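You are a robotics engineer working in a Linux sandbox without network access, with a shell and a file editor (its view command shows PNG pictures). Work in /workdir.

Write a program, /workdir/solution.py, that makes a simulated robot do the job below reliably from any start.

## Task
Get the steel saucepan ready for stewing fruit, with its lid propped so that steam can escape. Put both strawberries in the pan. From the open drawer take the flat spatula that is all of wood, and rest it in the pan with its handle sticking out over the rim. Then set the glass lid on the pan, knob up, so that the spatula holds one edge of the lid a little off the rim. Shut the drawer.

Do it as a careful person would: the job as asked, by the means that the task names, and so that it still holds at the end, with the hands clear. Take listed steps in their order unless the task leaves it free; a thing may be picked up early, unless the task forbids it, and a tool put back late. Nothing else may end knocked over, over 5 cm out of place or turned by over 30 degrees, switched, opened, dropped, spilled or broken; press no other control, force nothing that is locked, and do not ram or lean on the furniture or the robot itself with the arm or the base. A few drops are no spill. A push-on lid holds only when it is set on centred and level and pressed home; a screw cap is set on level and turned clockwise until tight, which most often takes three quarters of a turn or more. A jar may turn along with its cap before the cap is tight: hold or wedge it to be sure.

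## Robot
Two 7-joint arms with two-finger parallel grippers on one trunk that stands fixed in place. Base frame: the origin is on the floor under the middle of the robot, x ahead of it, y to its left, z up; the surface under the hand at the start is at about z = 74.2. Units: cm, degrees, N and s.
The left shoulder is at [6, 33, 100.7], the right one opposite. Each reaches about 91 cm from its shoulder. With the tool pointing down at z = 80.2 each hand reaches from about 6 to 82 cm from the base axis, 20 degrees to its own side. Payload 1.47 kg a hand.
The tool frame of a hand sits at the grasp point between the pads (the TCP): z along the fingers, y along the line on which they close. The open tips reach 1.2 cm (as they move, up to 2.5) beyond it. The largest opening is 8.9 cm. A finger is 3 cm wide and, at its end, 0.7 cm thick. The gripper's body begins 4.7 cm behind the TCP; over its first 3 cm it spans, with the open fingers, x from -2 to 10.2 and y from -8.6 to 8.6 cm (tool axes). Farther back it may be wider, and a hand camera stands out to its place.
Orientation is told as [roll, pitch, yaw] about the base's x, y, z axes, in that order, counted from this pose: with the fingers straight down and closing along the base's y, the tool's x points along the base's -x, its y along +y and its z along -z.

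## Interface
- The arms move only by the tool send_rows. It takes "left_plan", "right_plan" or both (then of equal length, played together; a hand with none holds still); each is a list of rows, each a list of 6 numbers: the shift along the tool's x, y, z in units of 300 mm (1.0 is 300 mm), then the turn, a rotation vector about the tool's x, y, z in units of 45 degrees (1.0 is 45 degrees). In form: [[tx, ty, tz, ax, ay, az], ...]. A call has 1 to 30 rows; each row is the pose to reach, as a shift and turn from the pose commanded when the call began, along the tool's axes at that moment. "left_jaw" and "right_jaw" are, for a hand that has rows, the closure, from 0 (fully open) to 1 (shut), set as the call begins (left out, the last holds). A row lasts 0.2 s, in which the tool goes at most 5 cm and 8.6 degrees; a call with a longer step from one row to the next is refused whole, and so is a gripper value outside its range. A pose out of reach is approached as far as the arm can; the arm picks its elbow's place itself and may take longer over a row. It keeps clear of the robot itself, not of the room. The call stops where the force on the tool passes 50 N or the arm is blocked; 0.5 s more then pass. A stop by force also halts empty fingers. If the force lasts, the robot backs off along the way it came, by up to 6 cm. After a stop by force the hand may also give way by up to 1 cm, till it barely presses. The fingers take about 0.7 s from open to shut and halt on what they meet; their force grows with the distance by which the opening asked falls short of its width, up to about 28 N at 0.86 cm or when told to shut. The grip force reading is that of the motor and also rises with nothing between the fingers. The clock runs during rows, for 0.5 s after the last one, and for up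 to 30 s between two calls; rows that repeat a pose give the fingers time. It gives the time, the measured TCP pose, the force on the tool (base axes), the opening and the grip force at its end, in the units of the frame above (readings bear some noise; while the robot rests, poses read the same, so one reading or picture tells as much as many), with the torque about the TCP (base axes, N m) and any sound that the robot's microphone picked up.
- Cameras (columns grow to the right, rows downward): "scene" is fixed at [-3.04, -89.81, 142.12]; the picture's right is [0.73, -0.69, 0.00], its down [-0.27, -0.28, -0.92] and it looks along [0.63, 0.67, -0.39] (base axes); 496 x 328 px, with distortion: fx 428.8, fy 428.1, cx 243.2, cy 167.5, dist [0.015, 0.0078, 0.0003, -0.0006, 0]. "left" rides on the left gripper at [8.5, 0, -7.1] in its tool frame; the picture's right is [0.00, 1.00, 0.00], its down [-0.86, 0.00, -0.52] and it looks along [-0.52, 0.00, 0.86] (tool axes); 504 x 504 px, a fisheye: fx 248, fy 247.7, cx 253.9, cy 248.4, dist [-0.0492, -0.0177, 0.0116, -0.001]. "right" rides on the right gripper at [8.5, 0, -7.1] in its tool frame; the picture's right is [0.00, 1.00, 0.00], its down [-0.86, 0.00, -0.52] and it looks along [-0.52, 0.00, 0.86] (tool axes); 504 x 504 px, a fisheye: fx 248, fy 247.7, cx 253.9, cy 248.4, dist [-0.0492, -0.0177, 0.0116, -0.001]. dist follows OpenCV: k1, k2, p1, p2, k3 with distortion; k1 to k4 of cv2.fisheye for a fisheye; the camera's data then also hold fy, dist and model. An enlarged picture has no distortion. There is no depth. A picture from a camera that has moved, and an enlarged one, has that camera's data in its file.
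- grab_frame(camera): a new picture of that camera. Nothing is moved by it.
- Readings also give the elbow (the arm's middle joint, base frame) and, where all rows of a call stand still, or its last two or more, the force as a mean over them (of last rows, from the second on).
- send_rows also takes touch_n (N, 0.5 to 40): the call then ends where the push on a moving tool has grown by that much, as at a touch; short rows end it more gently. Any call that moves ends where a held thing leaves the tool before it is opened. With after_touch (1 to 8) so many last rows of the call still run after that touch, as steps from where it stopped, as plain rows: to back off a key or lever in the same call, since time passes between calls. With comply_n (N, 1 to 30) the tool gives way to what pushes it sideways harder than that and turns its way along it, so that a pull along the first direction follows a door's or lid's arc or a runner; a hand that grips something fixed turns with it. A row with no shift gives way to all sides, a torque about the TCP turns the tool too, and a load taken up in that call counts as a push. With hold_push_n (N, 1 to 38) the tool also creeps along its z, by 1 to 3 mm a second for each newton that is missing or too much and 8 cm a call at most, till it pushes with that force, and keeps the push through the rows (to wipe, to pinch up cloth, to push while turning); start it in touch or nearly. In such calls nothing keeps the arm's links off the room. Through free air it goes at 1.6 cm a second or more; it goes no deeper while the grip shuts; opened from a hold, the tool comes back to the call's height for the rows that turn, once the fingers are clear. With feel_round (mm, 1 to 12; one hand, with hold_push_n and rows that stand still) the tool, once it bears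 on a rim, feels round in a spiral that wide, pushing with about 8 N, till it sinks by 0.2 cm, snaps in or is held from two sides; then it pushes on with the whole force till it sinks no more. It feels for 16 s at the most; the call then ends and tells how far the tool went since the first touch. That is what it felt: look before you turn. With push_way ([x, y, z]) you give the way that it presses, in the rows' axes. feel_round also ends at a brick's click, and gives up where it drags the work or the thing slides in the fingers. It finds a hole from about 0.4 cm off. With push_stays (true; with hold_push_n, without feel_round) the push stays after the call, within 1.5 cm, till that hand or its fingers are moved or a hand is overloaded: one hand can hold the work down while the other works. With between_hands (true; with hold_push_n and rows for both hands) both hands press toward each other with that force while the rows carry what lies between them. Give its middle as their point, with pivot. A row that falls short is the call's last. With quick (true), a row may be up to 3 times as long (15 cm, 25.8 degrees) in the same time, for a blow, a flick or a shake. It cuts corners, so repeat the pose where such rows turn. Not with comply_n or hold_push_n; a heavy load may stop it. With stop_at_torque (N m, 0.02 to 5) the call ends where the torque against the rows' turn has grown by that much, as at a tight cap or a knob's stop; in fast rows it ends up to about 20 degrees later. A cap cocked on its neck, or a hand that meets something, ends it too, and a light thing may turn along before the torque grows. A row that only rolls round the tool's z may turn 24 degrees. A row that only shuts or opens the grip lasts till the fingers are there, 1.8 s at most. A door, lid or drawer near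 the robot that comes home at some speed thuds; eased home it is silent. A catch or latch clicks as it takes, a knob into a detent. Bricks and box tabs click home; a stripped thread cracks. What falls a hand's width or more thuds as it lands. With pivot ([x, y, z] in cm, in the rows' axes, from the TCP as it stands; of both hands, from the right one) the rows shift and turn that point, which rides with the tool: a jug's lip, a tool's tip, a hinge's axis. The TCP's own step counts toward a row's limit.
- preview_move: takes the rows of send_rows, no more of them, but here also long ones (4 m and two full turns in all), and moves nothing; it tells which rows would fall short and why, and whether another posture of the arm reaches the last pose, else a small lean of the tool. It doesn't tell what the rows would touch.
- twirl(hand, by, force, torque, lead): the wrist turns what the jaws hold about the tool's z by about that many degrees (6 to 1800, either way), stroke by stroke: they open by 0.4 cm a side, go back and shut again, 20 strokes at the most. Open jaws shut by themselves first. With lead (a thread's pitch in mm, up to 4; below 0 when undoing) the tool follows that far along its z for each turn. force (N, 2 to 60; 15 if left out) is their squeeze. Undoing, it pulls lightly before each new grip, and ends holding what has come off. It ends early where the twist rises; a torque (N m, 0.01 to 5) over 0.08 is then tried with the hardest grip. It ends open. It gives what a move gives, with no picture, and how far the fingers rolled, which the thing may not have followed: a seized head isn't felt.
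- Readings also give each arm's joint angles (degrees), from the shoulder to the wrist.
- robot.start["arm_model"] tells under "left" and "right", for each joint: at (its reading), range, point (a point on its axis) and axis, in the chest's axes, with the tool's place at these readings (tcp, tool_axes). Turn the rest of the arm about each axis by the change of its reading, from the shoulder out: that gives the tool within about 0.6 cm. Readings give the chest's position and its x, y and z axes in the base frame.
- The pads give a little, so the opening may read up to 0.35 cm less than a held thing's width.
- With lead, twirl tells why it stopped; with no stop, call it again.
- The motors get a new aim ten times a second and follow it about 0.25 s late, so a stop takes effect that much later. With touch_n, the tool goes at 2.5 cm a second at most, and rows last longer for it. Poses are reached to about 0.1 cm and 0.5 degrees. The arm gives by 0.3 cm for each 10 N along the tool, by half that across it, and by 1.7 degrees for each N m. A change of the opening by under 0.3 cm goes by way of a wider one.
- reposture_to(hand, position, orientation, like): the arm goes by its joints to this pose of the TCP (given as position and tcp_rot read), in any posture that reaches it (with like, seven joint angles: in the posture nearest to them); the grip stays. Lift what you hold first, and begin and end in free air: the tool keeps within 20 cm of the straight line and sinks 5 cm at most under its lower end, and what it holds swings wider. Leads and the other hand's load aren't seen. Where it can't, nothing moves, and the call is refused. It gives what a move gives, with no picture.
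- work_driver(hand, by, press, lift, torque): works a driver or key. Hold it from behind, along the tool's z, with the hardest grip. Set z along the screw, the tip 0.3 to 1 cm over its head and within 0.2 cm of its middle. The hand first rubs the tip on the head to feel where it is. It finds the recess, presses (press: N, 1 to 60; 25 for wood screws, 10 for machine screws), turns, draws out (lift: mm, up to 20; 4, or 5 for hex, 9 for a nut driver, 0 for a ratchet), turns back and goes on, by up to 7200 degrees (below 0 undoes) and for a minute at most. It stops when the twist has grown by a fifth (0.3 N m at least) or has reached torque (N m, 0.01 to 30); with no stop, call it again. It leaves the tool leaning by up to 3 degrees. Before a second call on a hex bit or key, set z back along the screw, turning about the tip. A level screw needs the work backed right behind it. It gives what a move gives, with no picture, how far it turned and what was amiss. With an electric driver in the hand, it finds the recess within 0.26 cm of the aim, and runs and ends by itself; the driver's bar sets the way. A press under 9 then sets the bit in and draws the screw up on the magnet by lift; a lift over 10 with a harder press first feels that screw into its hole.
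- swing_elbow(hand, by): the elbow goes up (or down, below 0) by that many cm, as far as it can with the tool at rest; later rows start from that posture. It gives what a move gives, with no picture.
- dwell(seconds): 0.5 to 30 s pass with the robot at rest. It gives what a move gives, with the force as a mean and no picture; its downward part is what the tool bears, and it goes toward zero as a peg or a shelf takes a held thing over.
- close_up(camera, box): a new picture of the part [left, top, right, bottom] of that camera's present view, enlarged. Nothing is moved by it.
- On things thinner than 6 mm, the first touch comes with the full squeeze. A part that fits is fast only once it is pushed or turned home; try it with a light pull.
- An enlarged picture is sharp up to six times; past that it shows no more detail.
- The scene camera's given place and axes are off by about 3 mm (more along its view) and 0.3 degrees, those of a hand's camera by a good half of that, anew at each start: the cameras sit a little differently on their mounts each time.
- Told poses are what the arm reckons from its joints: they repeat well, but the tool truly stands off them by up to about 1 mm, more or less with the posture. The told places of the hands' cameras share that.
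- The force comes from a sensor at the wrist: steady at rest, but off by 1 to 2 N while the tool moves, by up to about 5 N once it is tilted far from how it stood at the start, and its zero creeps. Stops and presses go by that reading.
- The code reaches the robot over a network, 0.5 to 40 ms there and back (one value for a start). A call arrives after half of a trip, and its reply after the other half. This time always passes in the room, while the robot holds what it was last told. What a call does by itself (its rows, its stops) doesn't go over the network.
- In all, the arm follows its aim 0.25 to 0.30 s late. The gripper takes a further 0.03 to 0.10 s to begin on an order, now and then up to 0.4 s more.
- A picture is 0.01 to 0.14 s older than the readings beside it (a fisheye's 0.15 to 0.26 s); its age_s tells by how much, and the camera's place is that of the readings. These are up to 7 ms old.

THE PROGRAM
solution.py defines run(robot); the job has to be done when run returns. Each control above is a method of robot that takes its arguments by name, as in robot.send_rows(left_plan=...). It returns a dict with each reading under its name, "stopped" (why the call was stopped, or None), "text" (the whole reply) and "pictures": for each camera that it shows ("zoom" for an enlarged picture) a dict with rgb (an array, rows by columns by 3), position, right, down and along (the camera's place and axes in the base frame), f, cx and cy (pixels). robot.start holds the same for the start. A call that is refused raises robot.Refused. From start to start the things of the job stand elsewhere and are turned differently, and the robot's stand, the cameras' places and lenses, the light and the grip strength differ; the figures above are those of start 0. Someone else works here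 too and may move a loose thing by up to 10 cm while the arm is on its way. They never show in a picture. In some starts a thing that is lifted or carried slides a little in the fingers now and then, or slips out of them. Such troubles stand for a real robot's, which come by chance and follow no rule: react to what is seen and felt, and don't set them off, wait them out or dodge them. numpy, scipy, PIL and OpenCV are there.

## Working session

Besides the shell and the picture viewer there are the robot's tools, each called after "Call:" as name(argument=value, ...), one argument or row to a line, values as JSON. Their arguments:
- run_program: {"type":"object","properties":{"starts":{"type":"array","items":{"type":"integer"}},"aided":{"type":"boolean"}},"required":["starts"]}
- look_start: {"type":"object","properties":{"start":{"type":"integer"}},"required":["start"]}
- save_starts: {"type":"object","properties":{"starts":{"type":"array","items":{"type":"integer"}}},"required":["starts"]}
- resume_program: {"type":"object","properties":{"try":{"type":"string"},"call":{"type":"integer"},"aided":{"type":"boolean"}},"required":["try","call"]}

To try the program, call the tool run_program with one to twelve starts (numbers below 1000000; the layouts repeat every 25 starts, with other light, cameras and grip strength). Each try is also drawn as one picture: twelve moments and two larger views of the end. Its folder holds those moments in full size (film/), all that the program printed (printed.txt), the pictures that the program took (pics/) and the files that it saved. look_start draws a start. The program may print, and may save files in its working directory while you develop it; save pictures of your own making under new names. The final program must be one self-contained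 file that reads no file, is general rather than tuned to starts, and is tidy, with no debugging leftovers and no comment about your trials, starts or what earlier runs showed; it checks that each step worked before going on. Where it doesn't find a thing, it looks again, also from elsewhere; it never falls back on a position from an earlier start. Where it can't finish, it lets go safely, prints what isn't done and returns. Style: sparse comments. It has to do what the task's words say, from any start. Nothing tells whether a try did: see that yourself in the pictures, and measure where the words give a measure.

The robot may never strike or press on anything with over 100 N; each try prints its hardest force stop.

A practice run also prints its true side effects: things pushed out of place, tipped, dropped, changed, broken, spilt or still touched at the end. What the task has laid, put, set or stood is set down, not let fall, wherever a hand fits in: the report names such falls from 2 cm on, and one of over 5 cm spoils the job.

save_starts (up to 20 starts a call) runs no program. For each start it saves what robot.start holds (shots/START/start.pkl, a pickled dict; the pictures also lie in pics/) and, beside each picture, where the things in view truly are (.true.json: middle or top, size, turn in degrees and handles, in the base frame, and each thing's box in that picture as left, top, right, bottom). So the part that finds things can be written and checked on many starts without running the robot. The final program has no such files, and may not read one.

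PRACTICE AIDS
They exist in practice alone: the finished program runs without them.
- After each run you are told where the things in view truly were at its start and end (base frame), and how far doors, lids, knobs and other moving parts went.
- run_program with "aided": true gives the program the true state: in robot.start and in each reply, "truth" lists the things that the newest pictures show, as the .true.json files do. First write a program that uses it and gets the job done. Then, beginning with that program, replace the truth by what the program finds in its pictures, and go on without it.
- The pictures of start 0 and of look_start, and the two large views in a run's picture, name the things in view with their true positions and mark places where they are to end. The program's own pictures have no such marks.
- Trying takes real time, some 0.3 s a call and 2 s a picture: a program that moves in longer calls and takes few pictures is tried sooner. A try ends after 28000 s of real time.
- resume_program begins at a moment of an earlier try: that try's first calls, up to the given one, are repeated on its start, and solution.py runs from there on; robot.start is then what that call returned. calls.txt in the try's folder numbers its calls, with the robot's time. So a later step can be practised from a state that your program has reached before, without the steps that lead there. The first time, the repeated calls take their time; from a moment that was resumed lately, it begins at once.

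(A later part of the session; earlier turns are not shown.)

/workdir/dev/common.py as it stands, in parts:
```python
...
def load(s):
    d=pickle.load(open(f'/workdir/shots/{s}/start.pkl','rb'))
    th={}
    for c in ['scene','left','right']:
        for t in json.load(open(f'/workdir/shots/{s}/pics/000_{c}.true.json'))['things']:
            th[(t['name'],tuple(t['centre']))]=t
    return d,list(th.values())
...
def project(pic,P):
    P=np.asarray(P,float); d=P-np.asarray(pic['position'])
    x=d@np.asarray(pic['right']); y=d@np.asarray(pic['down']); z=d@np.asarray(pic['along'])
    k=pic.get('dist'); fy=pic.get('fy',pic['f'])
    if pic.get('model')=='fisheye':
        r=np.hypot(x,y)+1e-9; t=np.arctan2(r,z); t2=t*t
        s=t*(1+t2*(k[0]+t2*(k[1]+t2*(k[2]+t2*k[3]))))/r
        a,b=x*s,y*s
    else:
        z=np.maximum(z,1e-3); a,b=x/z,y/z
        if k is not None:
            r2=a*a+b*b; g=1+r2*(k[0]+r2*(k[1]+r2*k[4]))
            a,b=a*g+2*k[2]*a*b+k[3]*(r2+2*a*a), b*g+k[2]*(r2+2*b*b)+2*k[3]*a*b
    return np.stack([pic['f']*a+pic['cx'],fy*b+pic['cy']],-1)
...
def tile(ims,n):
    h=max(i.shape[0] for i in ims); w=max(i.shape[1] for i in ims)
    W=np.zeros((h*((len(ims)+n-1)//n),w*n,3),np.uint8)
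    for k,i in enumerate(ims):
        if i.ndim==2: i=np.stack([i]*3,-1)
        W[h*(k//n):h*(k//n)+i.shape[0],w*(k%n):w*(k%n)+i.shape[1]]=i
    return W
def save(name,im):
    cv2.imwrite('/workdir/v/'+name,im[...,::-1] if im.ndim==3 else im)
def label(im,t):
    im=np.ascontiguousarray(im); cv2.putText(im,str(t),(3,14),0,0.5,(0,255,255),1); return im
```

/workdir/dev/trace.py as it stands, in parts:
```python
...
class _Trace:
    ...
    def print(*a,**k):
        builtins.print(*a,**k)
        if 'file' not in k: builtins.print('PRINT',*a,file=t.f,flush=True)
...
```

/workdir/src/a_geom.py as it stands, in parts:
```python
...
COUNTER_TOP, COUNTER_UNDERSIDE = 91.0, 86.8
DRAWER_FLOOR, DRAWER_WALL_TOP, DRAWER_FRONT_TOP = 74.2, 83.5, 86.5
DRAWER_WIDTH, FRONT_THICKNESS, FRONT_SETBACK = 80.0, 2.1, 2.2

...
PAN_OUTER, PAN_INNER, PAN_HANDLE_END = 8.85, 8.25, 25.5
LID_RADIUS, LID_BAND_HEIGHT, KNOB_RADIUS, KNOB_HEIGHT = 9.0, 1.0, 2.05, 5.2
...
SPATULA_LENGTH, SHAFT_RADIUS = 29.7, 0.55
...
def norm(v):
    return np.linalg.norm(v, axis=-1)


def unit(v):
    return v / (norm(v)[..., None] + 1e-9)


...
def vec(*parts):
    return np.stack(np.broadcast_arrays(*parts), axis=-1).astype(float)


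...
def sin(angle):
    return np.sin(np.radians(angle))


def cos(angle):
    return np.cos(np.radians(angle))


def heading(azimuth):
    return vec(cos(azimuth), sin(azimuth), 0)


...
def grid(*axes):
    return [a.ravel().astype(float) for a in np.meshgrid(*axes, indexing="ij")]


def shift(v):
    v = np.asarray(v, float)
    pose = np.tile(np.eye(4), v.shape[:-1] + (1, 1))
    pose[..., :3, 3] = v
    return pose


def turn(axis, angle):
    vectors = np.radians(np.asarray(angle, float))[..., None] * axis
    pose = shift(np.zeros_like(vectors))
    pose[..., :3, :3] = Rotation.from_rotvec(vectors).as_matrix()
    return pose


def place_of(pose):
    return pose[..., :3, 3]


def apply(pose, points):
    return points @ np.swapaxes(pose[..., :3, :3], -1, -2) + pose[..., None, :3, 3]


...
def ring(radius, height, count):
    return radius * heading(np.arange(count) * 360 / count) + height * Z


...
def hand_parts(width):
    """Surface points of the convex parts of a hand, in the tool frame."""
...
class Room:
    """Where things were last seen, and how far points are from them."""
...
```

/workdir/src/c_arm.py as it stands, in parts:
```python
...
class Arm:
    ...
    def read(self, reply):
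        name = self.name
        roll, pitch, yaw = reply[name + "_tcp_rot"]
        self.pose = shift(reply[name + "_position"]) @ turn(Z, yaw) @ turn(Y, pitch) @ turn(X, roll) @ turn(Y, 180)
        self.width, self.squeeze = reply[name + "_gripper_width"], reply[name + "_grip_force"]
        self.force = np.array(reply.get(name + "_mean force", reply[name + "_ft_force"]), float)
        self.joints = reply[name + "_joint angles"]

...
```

View /workdir/v/a.png

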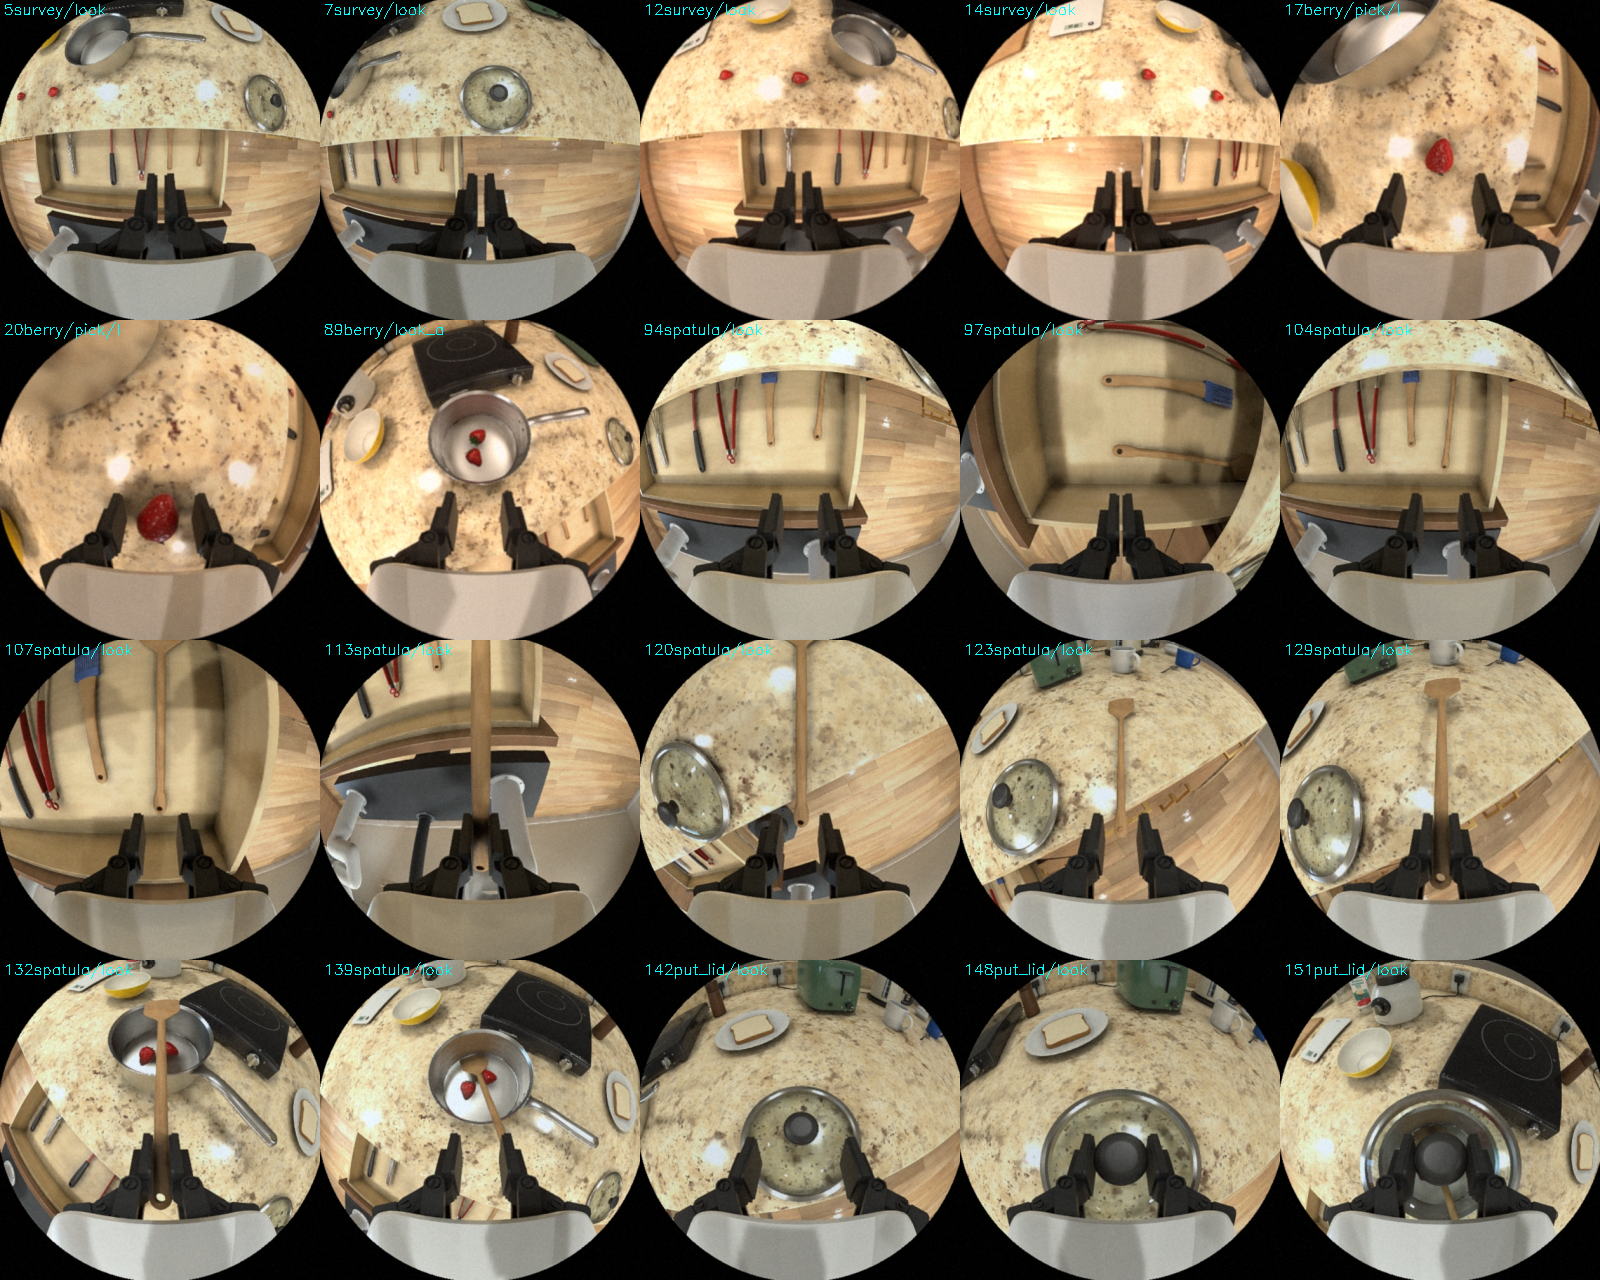

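```bash
cd /workdir && cat > src/b_vision.py <<'E'
# ---------------------------------------------------------------- sight

class View:
    """A hand camera's picture as the logarithms of its colours; NaN where the hand hides the room."""

    def __init__(self, picture, hand):
        self.place = np.array(picture["position"], float)
        self.axes = np.array([picture["right"], picture["down"], picture["along"]], float)
        self.focal, self.centre = vec(picture["f"], picture["fy"]), vec(picture["cx"], picture["cy"])
        self.lens = np.append(picture["dist"][::-1], 1)
        rgb = picture["rgb"].astype(np.float32)
        rows, columns = np.indices(rgb.shape[:2])
        hidden = np.uint8(norm(vec(columns, rows) - self.centre) > 0.48 * len(rgb))
        for part in hand:
            pixels = self.project(part[(part - self.place) @ self.axes[2] > 0])
            cv2.fillConvexPoly(hidden, cv2.convexHull(np.int32(pixels)), 1)
        self.unmasked = np.log(cv2.GaussianBlur(rgb, (0, 0), 0.8) + 8)
        self.colour = np.where(cv2.dilate(hidden, np.ones((5, 5)))[..., None], np.float32("nan"), self.unmasked)

    def bend(self, angle):
        return angle * np.polyval(self.lens, angle ** 2)

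    def project(self, points):
        local = (points - self.place) @ self.axes.T
        aside = np.hypot(local[..., 0], local[..., 1]) + 1e-9
        scale = self.bend(np.minimum(np.arctan2(aside, local[..., 2]), 1.6)) / aside
        return local[..., :2] * scale[..., None] * self.focal + self.centre

    def rays(self, pixels):
        flat = (pixels - self.centre) / self.focal
        angles = np.linspace(0, 1.6, 200)
        angle = np.interp(norm(flat), self.bend(angles), angles)[..., None]
        return np.concatenate([unit(flat) * np.sin(angle), np.cos(angle)], axis=-1) @ self.axes

    def meet(self, rays, height):
        return self.place + rays * (height - self.place[2]) / np.minimum(rays[..., 2:], -1e-3)

    def sample(self, points):
        pixels = np.float32(self.project(points)).reshape(len(points), -1, 2)
        found = cv2.remap(self.colour, pixels, None, cv2.INTER_LINEAR, borderValue=(np.nan,) * 3)
        return found.reshape(points.shape)

    def edge_strength(self, crosses):
        """Near 1 on a clean edge and 0 on average elsewhere. A cross is two points across it and two along."""
        colour = self.sample(crosses)
        across, along = norm(colour[..., 0, :] - colour[..., 1, :]), norm(colour[..., 2, :] - colour[..., 3, :])
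        return (across - along) / (across + along + 0.25)


def crosses_at(points, across, reach):
    along = np.cross(Z, across)
    return np.stack([points + reach * arm for arm in (across, -across, along, -along)], axis=-2)


def ring_crosses(rings, reach, count=48):
    return np.vstack([crosses_at(ring(radius, height, count), ring(1, 0, count), reach) for radius, height in rings])


def mean_seen(values, least):
    """Mean over the last axis of what is in view, marked down where that is fewer values than the least."""
    values = np.concatenate(values, axis=-1)
    return np.nansum(values, axis=-1) / np.maximum(np.isfinite(values).sum(axis=-1), least)


def outline_score(views, poses, crosses):
    placed = apply(poses, crosses.reshape(-1, 3)).reshape(len(poses), -1, 4, 3)
    return mean_seen([view.edge_strength(placed) for view in views], 0.6 * len(crosses))


def best_of(score, poses):
    scores = np.concatenate([score(poses[first:first + 500]) for first in range(0, len(poses), 500)])
    return poses[scores.argmax()], scores.max()


def level_shifts(reach, step):
    steps = np.arange(-reach, reach + step / 2, step)
    return shift(vec(*grid(steps, steps), 0))


def find_counter_edge(views):
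    x, y = np.arange(35, 80, 0.1)[:, None], np.arange(-75, 76, 1.5)
    strengths = []
    for view in views:
        points = vec(x, y, np.where(x < view.place[0], COUNTER_TOP, COUNTER_UNDERSIDE))
        step = (view.sample(points + 0.3 * X) - view.sample(points - 0.3 * X))[..., 1]
        strengths.append(step / (abs(step) + 0.15))
    scores = mean_seen(strengths, len(y))
    return x[scores.argmax(), 0], scores


def find_drawer(views, edge):
    """x of the open drawer's front and y of that front's right end."""
    def lines(across, places):
        return np.vstack([crosses_at(vec(*place), across, 0.25) for place in places])

    x, y = np.arange(edge - 16, edge - 2, 1.0), np.arange(6, DRAWER_WIDTH - 5, 2.0)
    walls = lines(Y, [(x, side, DRAWER_WALL_TOP) for side in (2.9, 4.1, DRAWER_WIDTH - 4.1, DRAWER_WIDTH - 2.9)])
    at_end, score = best_of(lambda poses: outline_score(views, poses, walls), shift(vec(0, np.arange(-70, -5, 0.1), 0)))
    board = lines(X, [(0, y, DRAWER_FRONT_TOP), (FRONT_THICKNESS, y, DRAWER_FRONT_TOP), (3.2, y, DRAWER_WALL_TOP)])
    corner, s2 = best_of(lambda poses: outline_score(views, poses, board),
                         shift(vec(np.arange(edge - 45, edge - 15, 0.1), 0, 0)) @ at_end)
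    return corner[0, 3], corner[1, 3], score, s2


def find_round(views, rings, spots):
    """Upright pose of a thing with these rings, at or near one of the spots, and how well it fits."""
    rough, fine = ring_crosses(rings, 0.45, 24), ring_crosses(rings, 0.15)
    pose, _ = best_of(lambda poses: outline_score(views, poses, rough), spots)
    for reach, step in ((0.8, 0.16), (0.12, 0.04)):
        pose, score = best_of(lambda poses: outline_score(views, poses, fine), level_shifts(reach, step) @ pose)
    return pose, score


def counter_spots(room, near=None):
    if near is not None:
        return level_shifts(13, 0.65) @ shift(vec(near[0], near[1], COUNTER_TOP))
    return shift(vec(*grid(room.edge + np.arange(3, 42, 0.7), np.arange(-72, 72, 0.7)), COUNTER_TOP))


PAN_RINGS = ((PAN_OUTER, 9.2), (8.3, 9.2))
LID_RINGS = ((LID_RADIUS, 1.0), (8.1, 1.3), (KNOB_RADIUS, 5.3))

E
sed -i 's/^DRAWER_WIDTH, FRONT_THICKNESS, FRONT_SETBACK = 80.0/DRAWER_WIDTH, FRONT_THICKNESS, FRONT_SETBACK = 78.2/' src/a_geom.py
cat > dev/ev.py <<'E'
import sys,pickle,glob,time,warnings; sys.path.insert(0,'/workdir/dev')
from common import tile,label,save
exec(''.join(open(f'/workdir/src/{f}.py').read() for f in ('a_geom','b_vision')))
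np.set_printoptions(precision=2,suppress=True,linewidth=200)
def toolpose(st,n):
    r,p,y=st[n+'_tcp_rot']; return shift(st[n+'_position'])@turn(Z,y)@turn(Y,p)@turn(X,r)@turn(Y,180)
class E_:
    def __init__(s,e,T):
        s.e=e; s.n=e['n']; s.who=e['who']; s.cam=e['cam']; s.T=T; s.pose=toolpose(e['state'],s.cam); s.width=e['state'][s.cam+'_gripper_width']
        s.room=r=Room()
        if 'centre top drawer' in T:
            d=T['centre top drawer']; c=d['centre']; r.front=c[0]-20.5; r.end=c[1]-39.1; r.edge=c[0]+7.3-30+d['now']
        if 'saucepan' in T:
            p=T['saucepan']; r.pan_handle=p['yaw']; r.pan=vec(*p['centre'][:2],COUNTER_TOP)-8.3*heading(p['yaw'])
    @property
    def rgb(s): return cv2.imdecode(s.e['pic']['rgb'],1)
    @property
    def view(s):
        if not hasattr(s,'_v'): s._v=View(dict(s.e['pic'],rgb=s.rgb),[apply(s.pose,p) for p in hand_parts(s.width)[:7]])
        return s._v
    def spat(s):
        t=s.T['wooden spatula']; flat=abs(t['centre'][2]-74.8)<.3 or abs(t['centre'][2]-91.6)<.3
        return shift(np.array(t['centre'])-0.05*Z)@turn(Z,t['yaw']+180)@turn(Y,0 if flat else -t['tilt'])@shift(-SPATULA_LENGTH/2*X)
def log(run):
    L=pickle.load(open(f'/workdir/runs/{run}/log.pkl','rb')); key=lambda t:t['name']+(str(t['size'][1]) if t['name']=='strawberry' else '')
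    T={}
    for e in L[::-1]:
        for t in e['truth'] or []: T[key(t)]=t
    out=[]
    for e in L:
        T=dict(T)
        for t in e['truth'] or []: T[key(t)]=t
        if e['cam'] in('left','right'): out.append(E_(e,T))
    return out
def runs(pat='*'): return [p.split('/')[-2] for p in sorted(glob.glob(f'/workdir/runs/{pat}/log.pkl'))]
def draw(im,v,P,c=(0,255,0)):
    for u in v.project(P.reshape(-1,3)): cv2.circle(im,(int(u[0]+.5),int(u[1]+.5)),1,c,-1)
    return im
E
cat > dev/t1.py <<'E'
exec(open('/workdir/dev/ev.py').read())
for run in runs():
    L=log(run); S=[e for e in L if 'survey' in e.who]; V=[e.view for e in S]; r=S[-1].room; t=time.time()
    x,sc=find_counter_edge(V); xs=np.arange(35,80,.1)
    f,en,s1,s2=find_drawer(V,x)
    p,ps=find_round(V,PAN_RINGS,counter_spots(r)); l,ls=find_round(V,LID_RINGS,counter_spots(r))
    print(run,'edge %.2f (%.2f/%.2f) front %.2f end %.2f (%.2f %.2f)'%(x-r.edge,sc.max(),sc[abs(xs-x)>1.5].max(),f-r.front,en-r.end,s1,s2),'pan',(place_of(p)-r.pan)[:2],'%.2f'%ps,'lid',place_of(l)[:2]-S[-1].T['saucepan lid']['centre'][:2],'%.2f %.0fs'%(ls,time.time()-t))
E
timeout 550 python dev/t1.py
```

```text
Traceback (most recent call last):
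  File "/workdir/dev/t1.py", line 3, in <module>
    L=log(run); S=[e for e in L if 'survey' in e.who]; V=[e.view for e in S]; r=S[-1].room; t=time.time()
  File "<string>", line 28, in log
TypeError: tuple indices must be integers or slices, not str
```

```bash
cd /workdir && for r in 003_start8 004_start14 005_start14; do [ -f runs/$r/log.pkl ] && mv runs/$r/log.pkl runs/$r/oldlog.pkl; done; timeout 550 python dev/t1.py
```

```text
006_start15 edge 0.40 (0.66/0.16) front 0.00 end -0.00 (0.38 0.36) pan [ 0.42 -0.15] 0.32 lid [0.02 0.12] 0.35 2s
006_start17 edge 0.50 (0.53/0.17) front 0.00 end 0.20 (0.30 0.29) pan [0.26 0.46] 0.32 lid [0.32 0.04] 0.37 2s
010_start13 edge 0.50 (0.58/0.36) front -6.20 end 0.10 (0.45 0.45) pan [  8.3  -31.89] 0.32 lid [0.38 0.02] 0.39 2s
010_start15 edge 0.40 (0.68/0.16) front -0.20 end -0.10 (0.38 0.34) pan [ 0.22 -0.03] 0.35 lid [-0.06  0.16] 0.33 2s
010_start16 edge 0.30 (0.66/0.34) front -1.40 end -0.10 (0.39 0.41) pan [  9.27 -42.2 ] 0.30 lid [0.16 0.  ] 0.36 2s
010_start21 edge 0.50 (0.58/0.34) front 0.20 end 0.30 (0.44 0.42) pan [ 10.55 -36.74] 0.32 lid [0.1  0.08] 0.35 2s
010_start4 edge 0.50 (0.66/0.21) front -0.10 end 0.10 (0.34 0.35) pan [0.34 0.14] 0.34 lid [0.4  0.06] 0.37 2s
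010_start9 edge 0.40 (0.67/0.36) front 0.00 end 0.30 (0.35 0.45) pan [ 14.1  -29.12] 0.32 lid [23.58 -1.52] 0.35 2s
```

```bash
cd /workdir && cat >> dev/ev.py <<'E'
def ortho(v,c,z,h=12,res=0.08):
    a=np.arange(-h,h,res); P=vec(c[0]-a[:,None],c[1]-a[None],z)
    return np.uint8(np.clip(np.nan_to_num(np.exp(v.sample(P))-8),0,255))
E
cat > dev/t2.py <<'E'
exec(open('/workdir/dev/ev.py').read())
ims=[]
for run in ('006_start17','010_start13','010_start9','010_start21'):
    L=log(run); r=L[5].room
    S=[e for e in L if 'survey' in e.who]
    A=[S[0],S[2]]+[e for e in L if e.who=='berry/look_at/look'][:1]+[e for e in L if e.who=='berry/look'][-1:]
    for e in A:
        im=ortho(e.view,r.pan,100.25)
        for a in range(0,360,20):
            for rr in (8.3,8.85): cv2.circle(im,(int(150.5+rr/.08*cos(a)),int(150.5+rr/.08*sin(a))),1,(0,255,0),-1)
        ims.append(label(im,run[4:]+' %d'%e.n))
    e=S[1]; ims.append(ortho(e.view,e.T['saucepan lid']['centre'],92))
save('a.png',tile(ims,5))
E
python dev/t2.py
```

```text
(no output)
```

View /workdir/v/a.png

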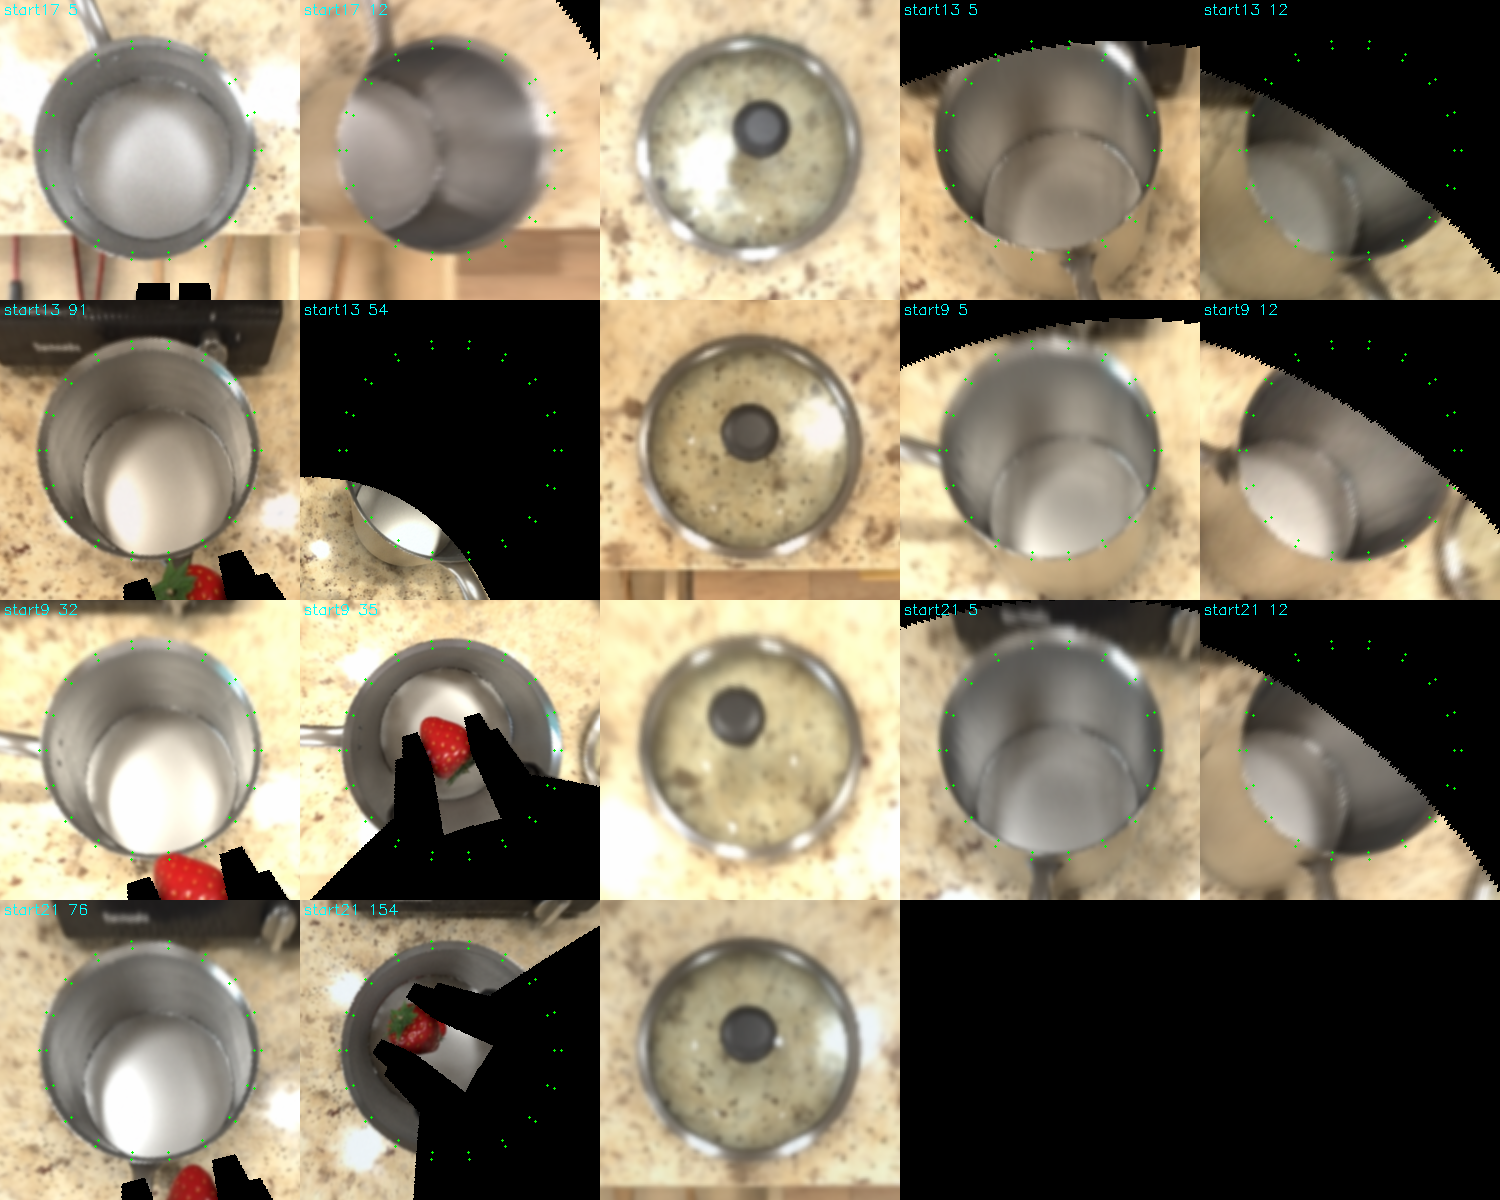

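```bash
cd /workdir && cat > dev/t2.py <<'E'
exec(open('/workdir/dev/ev.py').read())
ims=[]
for run in ('006_start17','010_start15','010_start16','010_start21'):
    L=log(run); r=L[5].room
    S=[e for e in L if 'survey' in e.who]; P=[e for e in L if e.who=='spatula/look']
    ims.append(ortho(S[0].view,(r.front+8,r.end+10),86.5,18,.12))
    ims.append(ortho(L[1].view if L[1].cam=='right' else L[0].view,(r.front+8,r.end+10),86.5,18,.12))
    v=P[0].view; c=(r.edge-5,r.end+16)
    ims.append(ortho(v,c,74.75,21,.14))
    a=np.arange(-21,21,.14); C=v.sample(vec(c[0]-a[:,None],c[1]-a[None],74.75))
    for w in ((1,-1,0),(1,0,-1)):
        f=C@np.array(w); ims.append(np.uint8(np.clip(np.nan_to_num(128+(f-np.nanmedian(f))*(600 if w[1] else 300)),0,255)))
save('a.png',tile(ims,5))
E
python dev/t2.py
```

```text
Traceback (most recent call last):
  File "/workdir/dev/t2.py", line 8, in <module>
    v=P[0].view; c=(r.edge-5,r.end+16)
      ~^^^
IndexError: list index out of range
```

View /workdir/v/a.png

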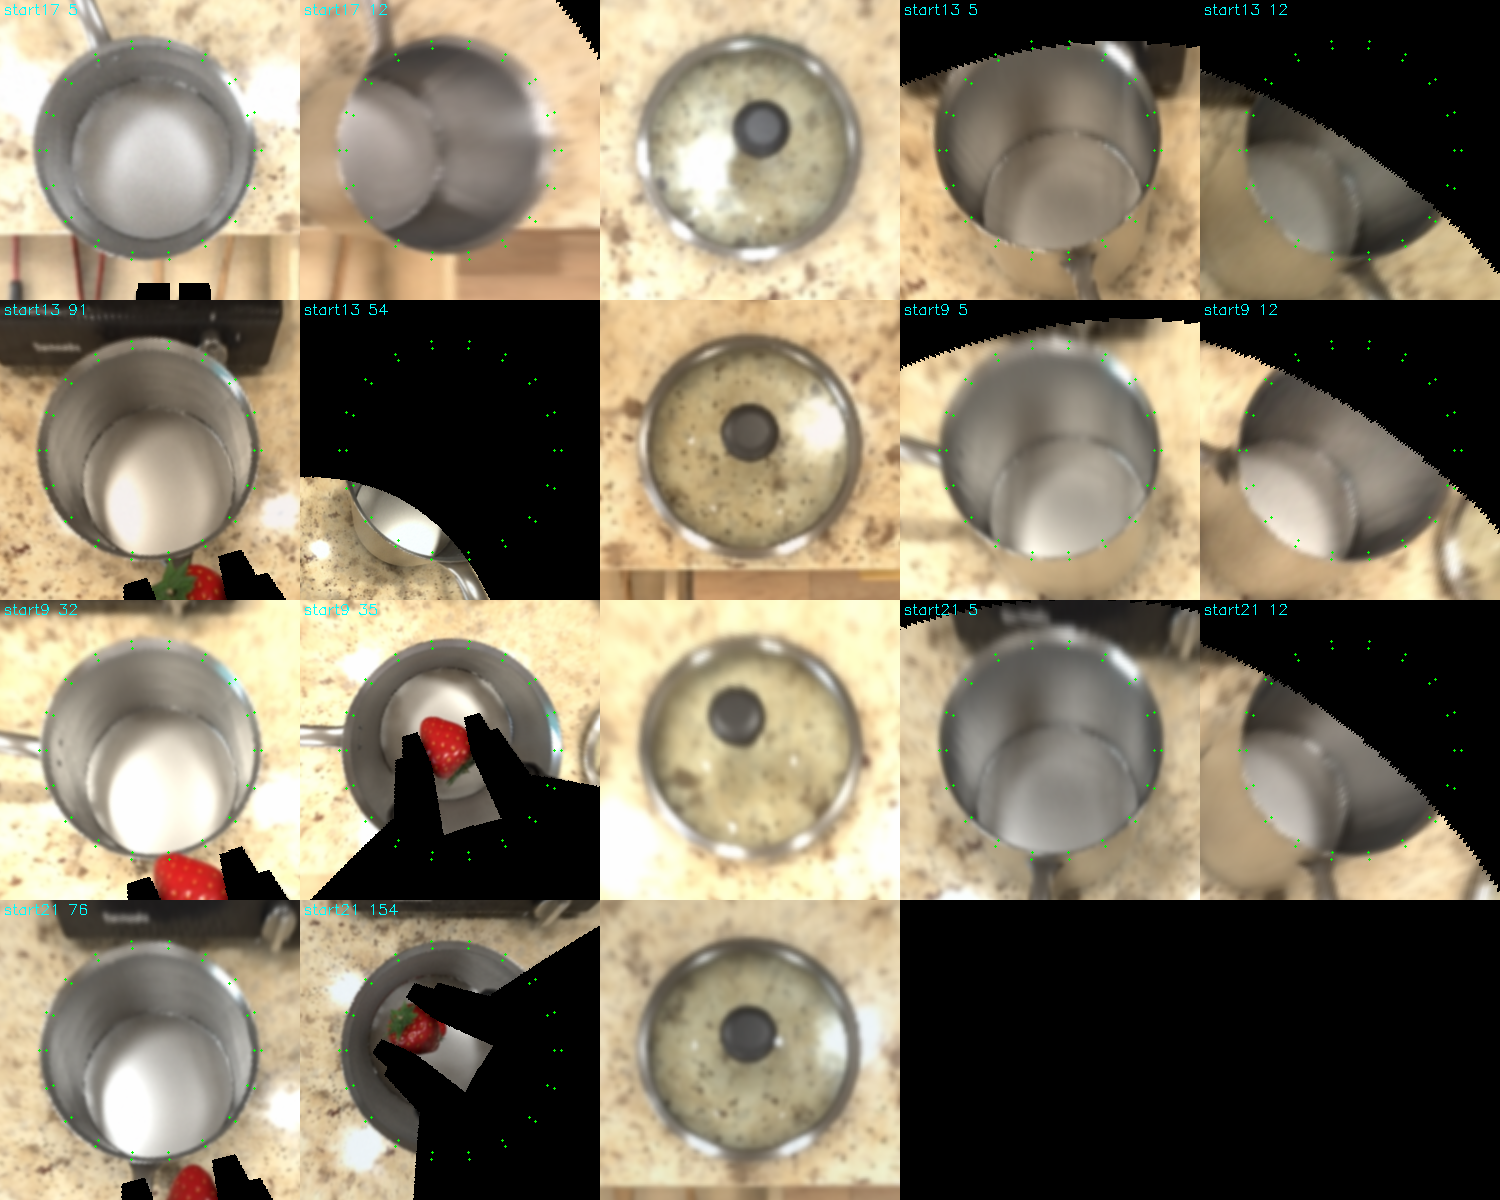

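```bash
cd /workdir && sed -i "s/s.who=e\['who'\];/s.who=e['who'].split('_run_code\/')[-1];/" dev/ev.py && python dev/t2.py && echo ok
```

```text
ok
```

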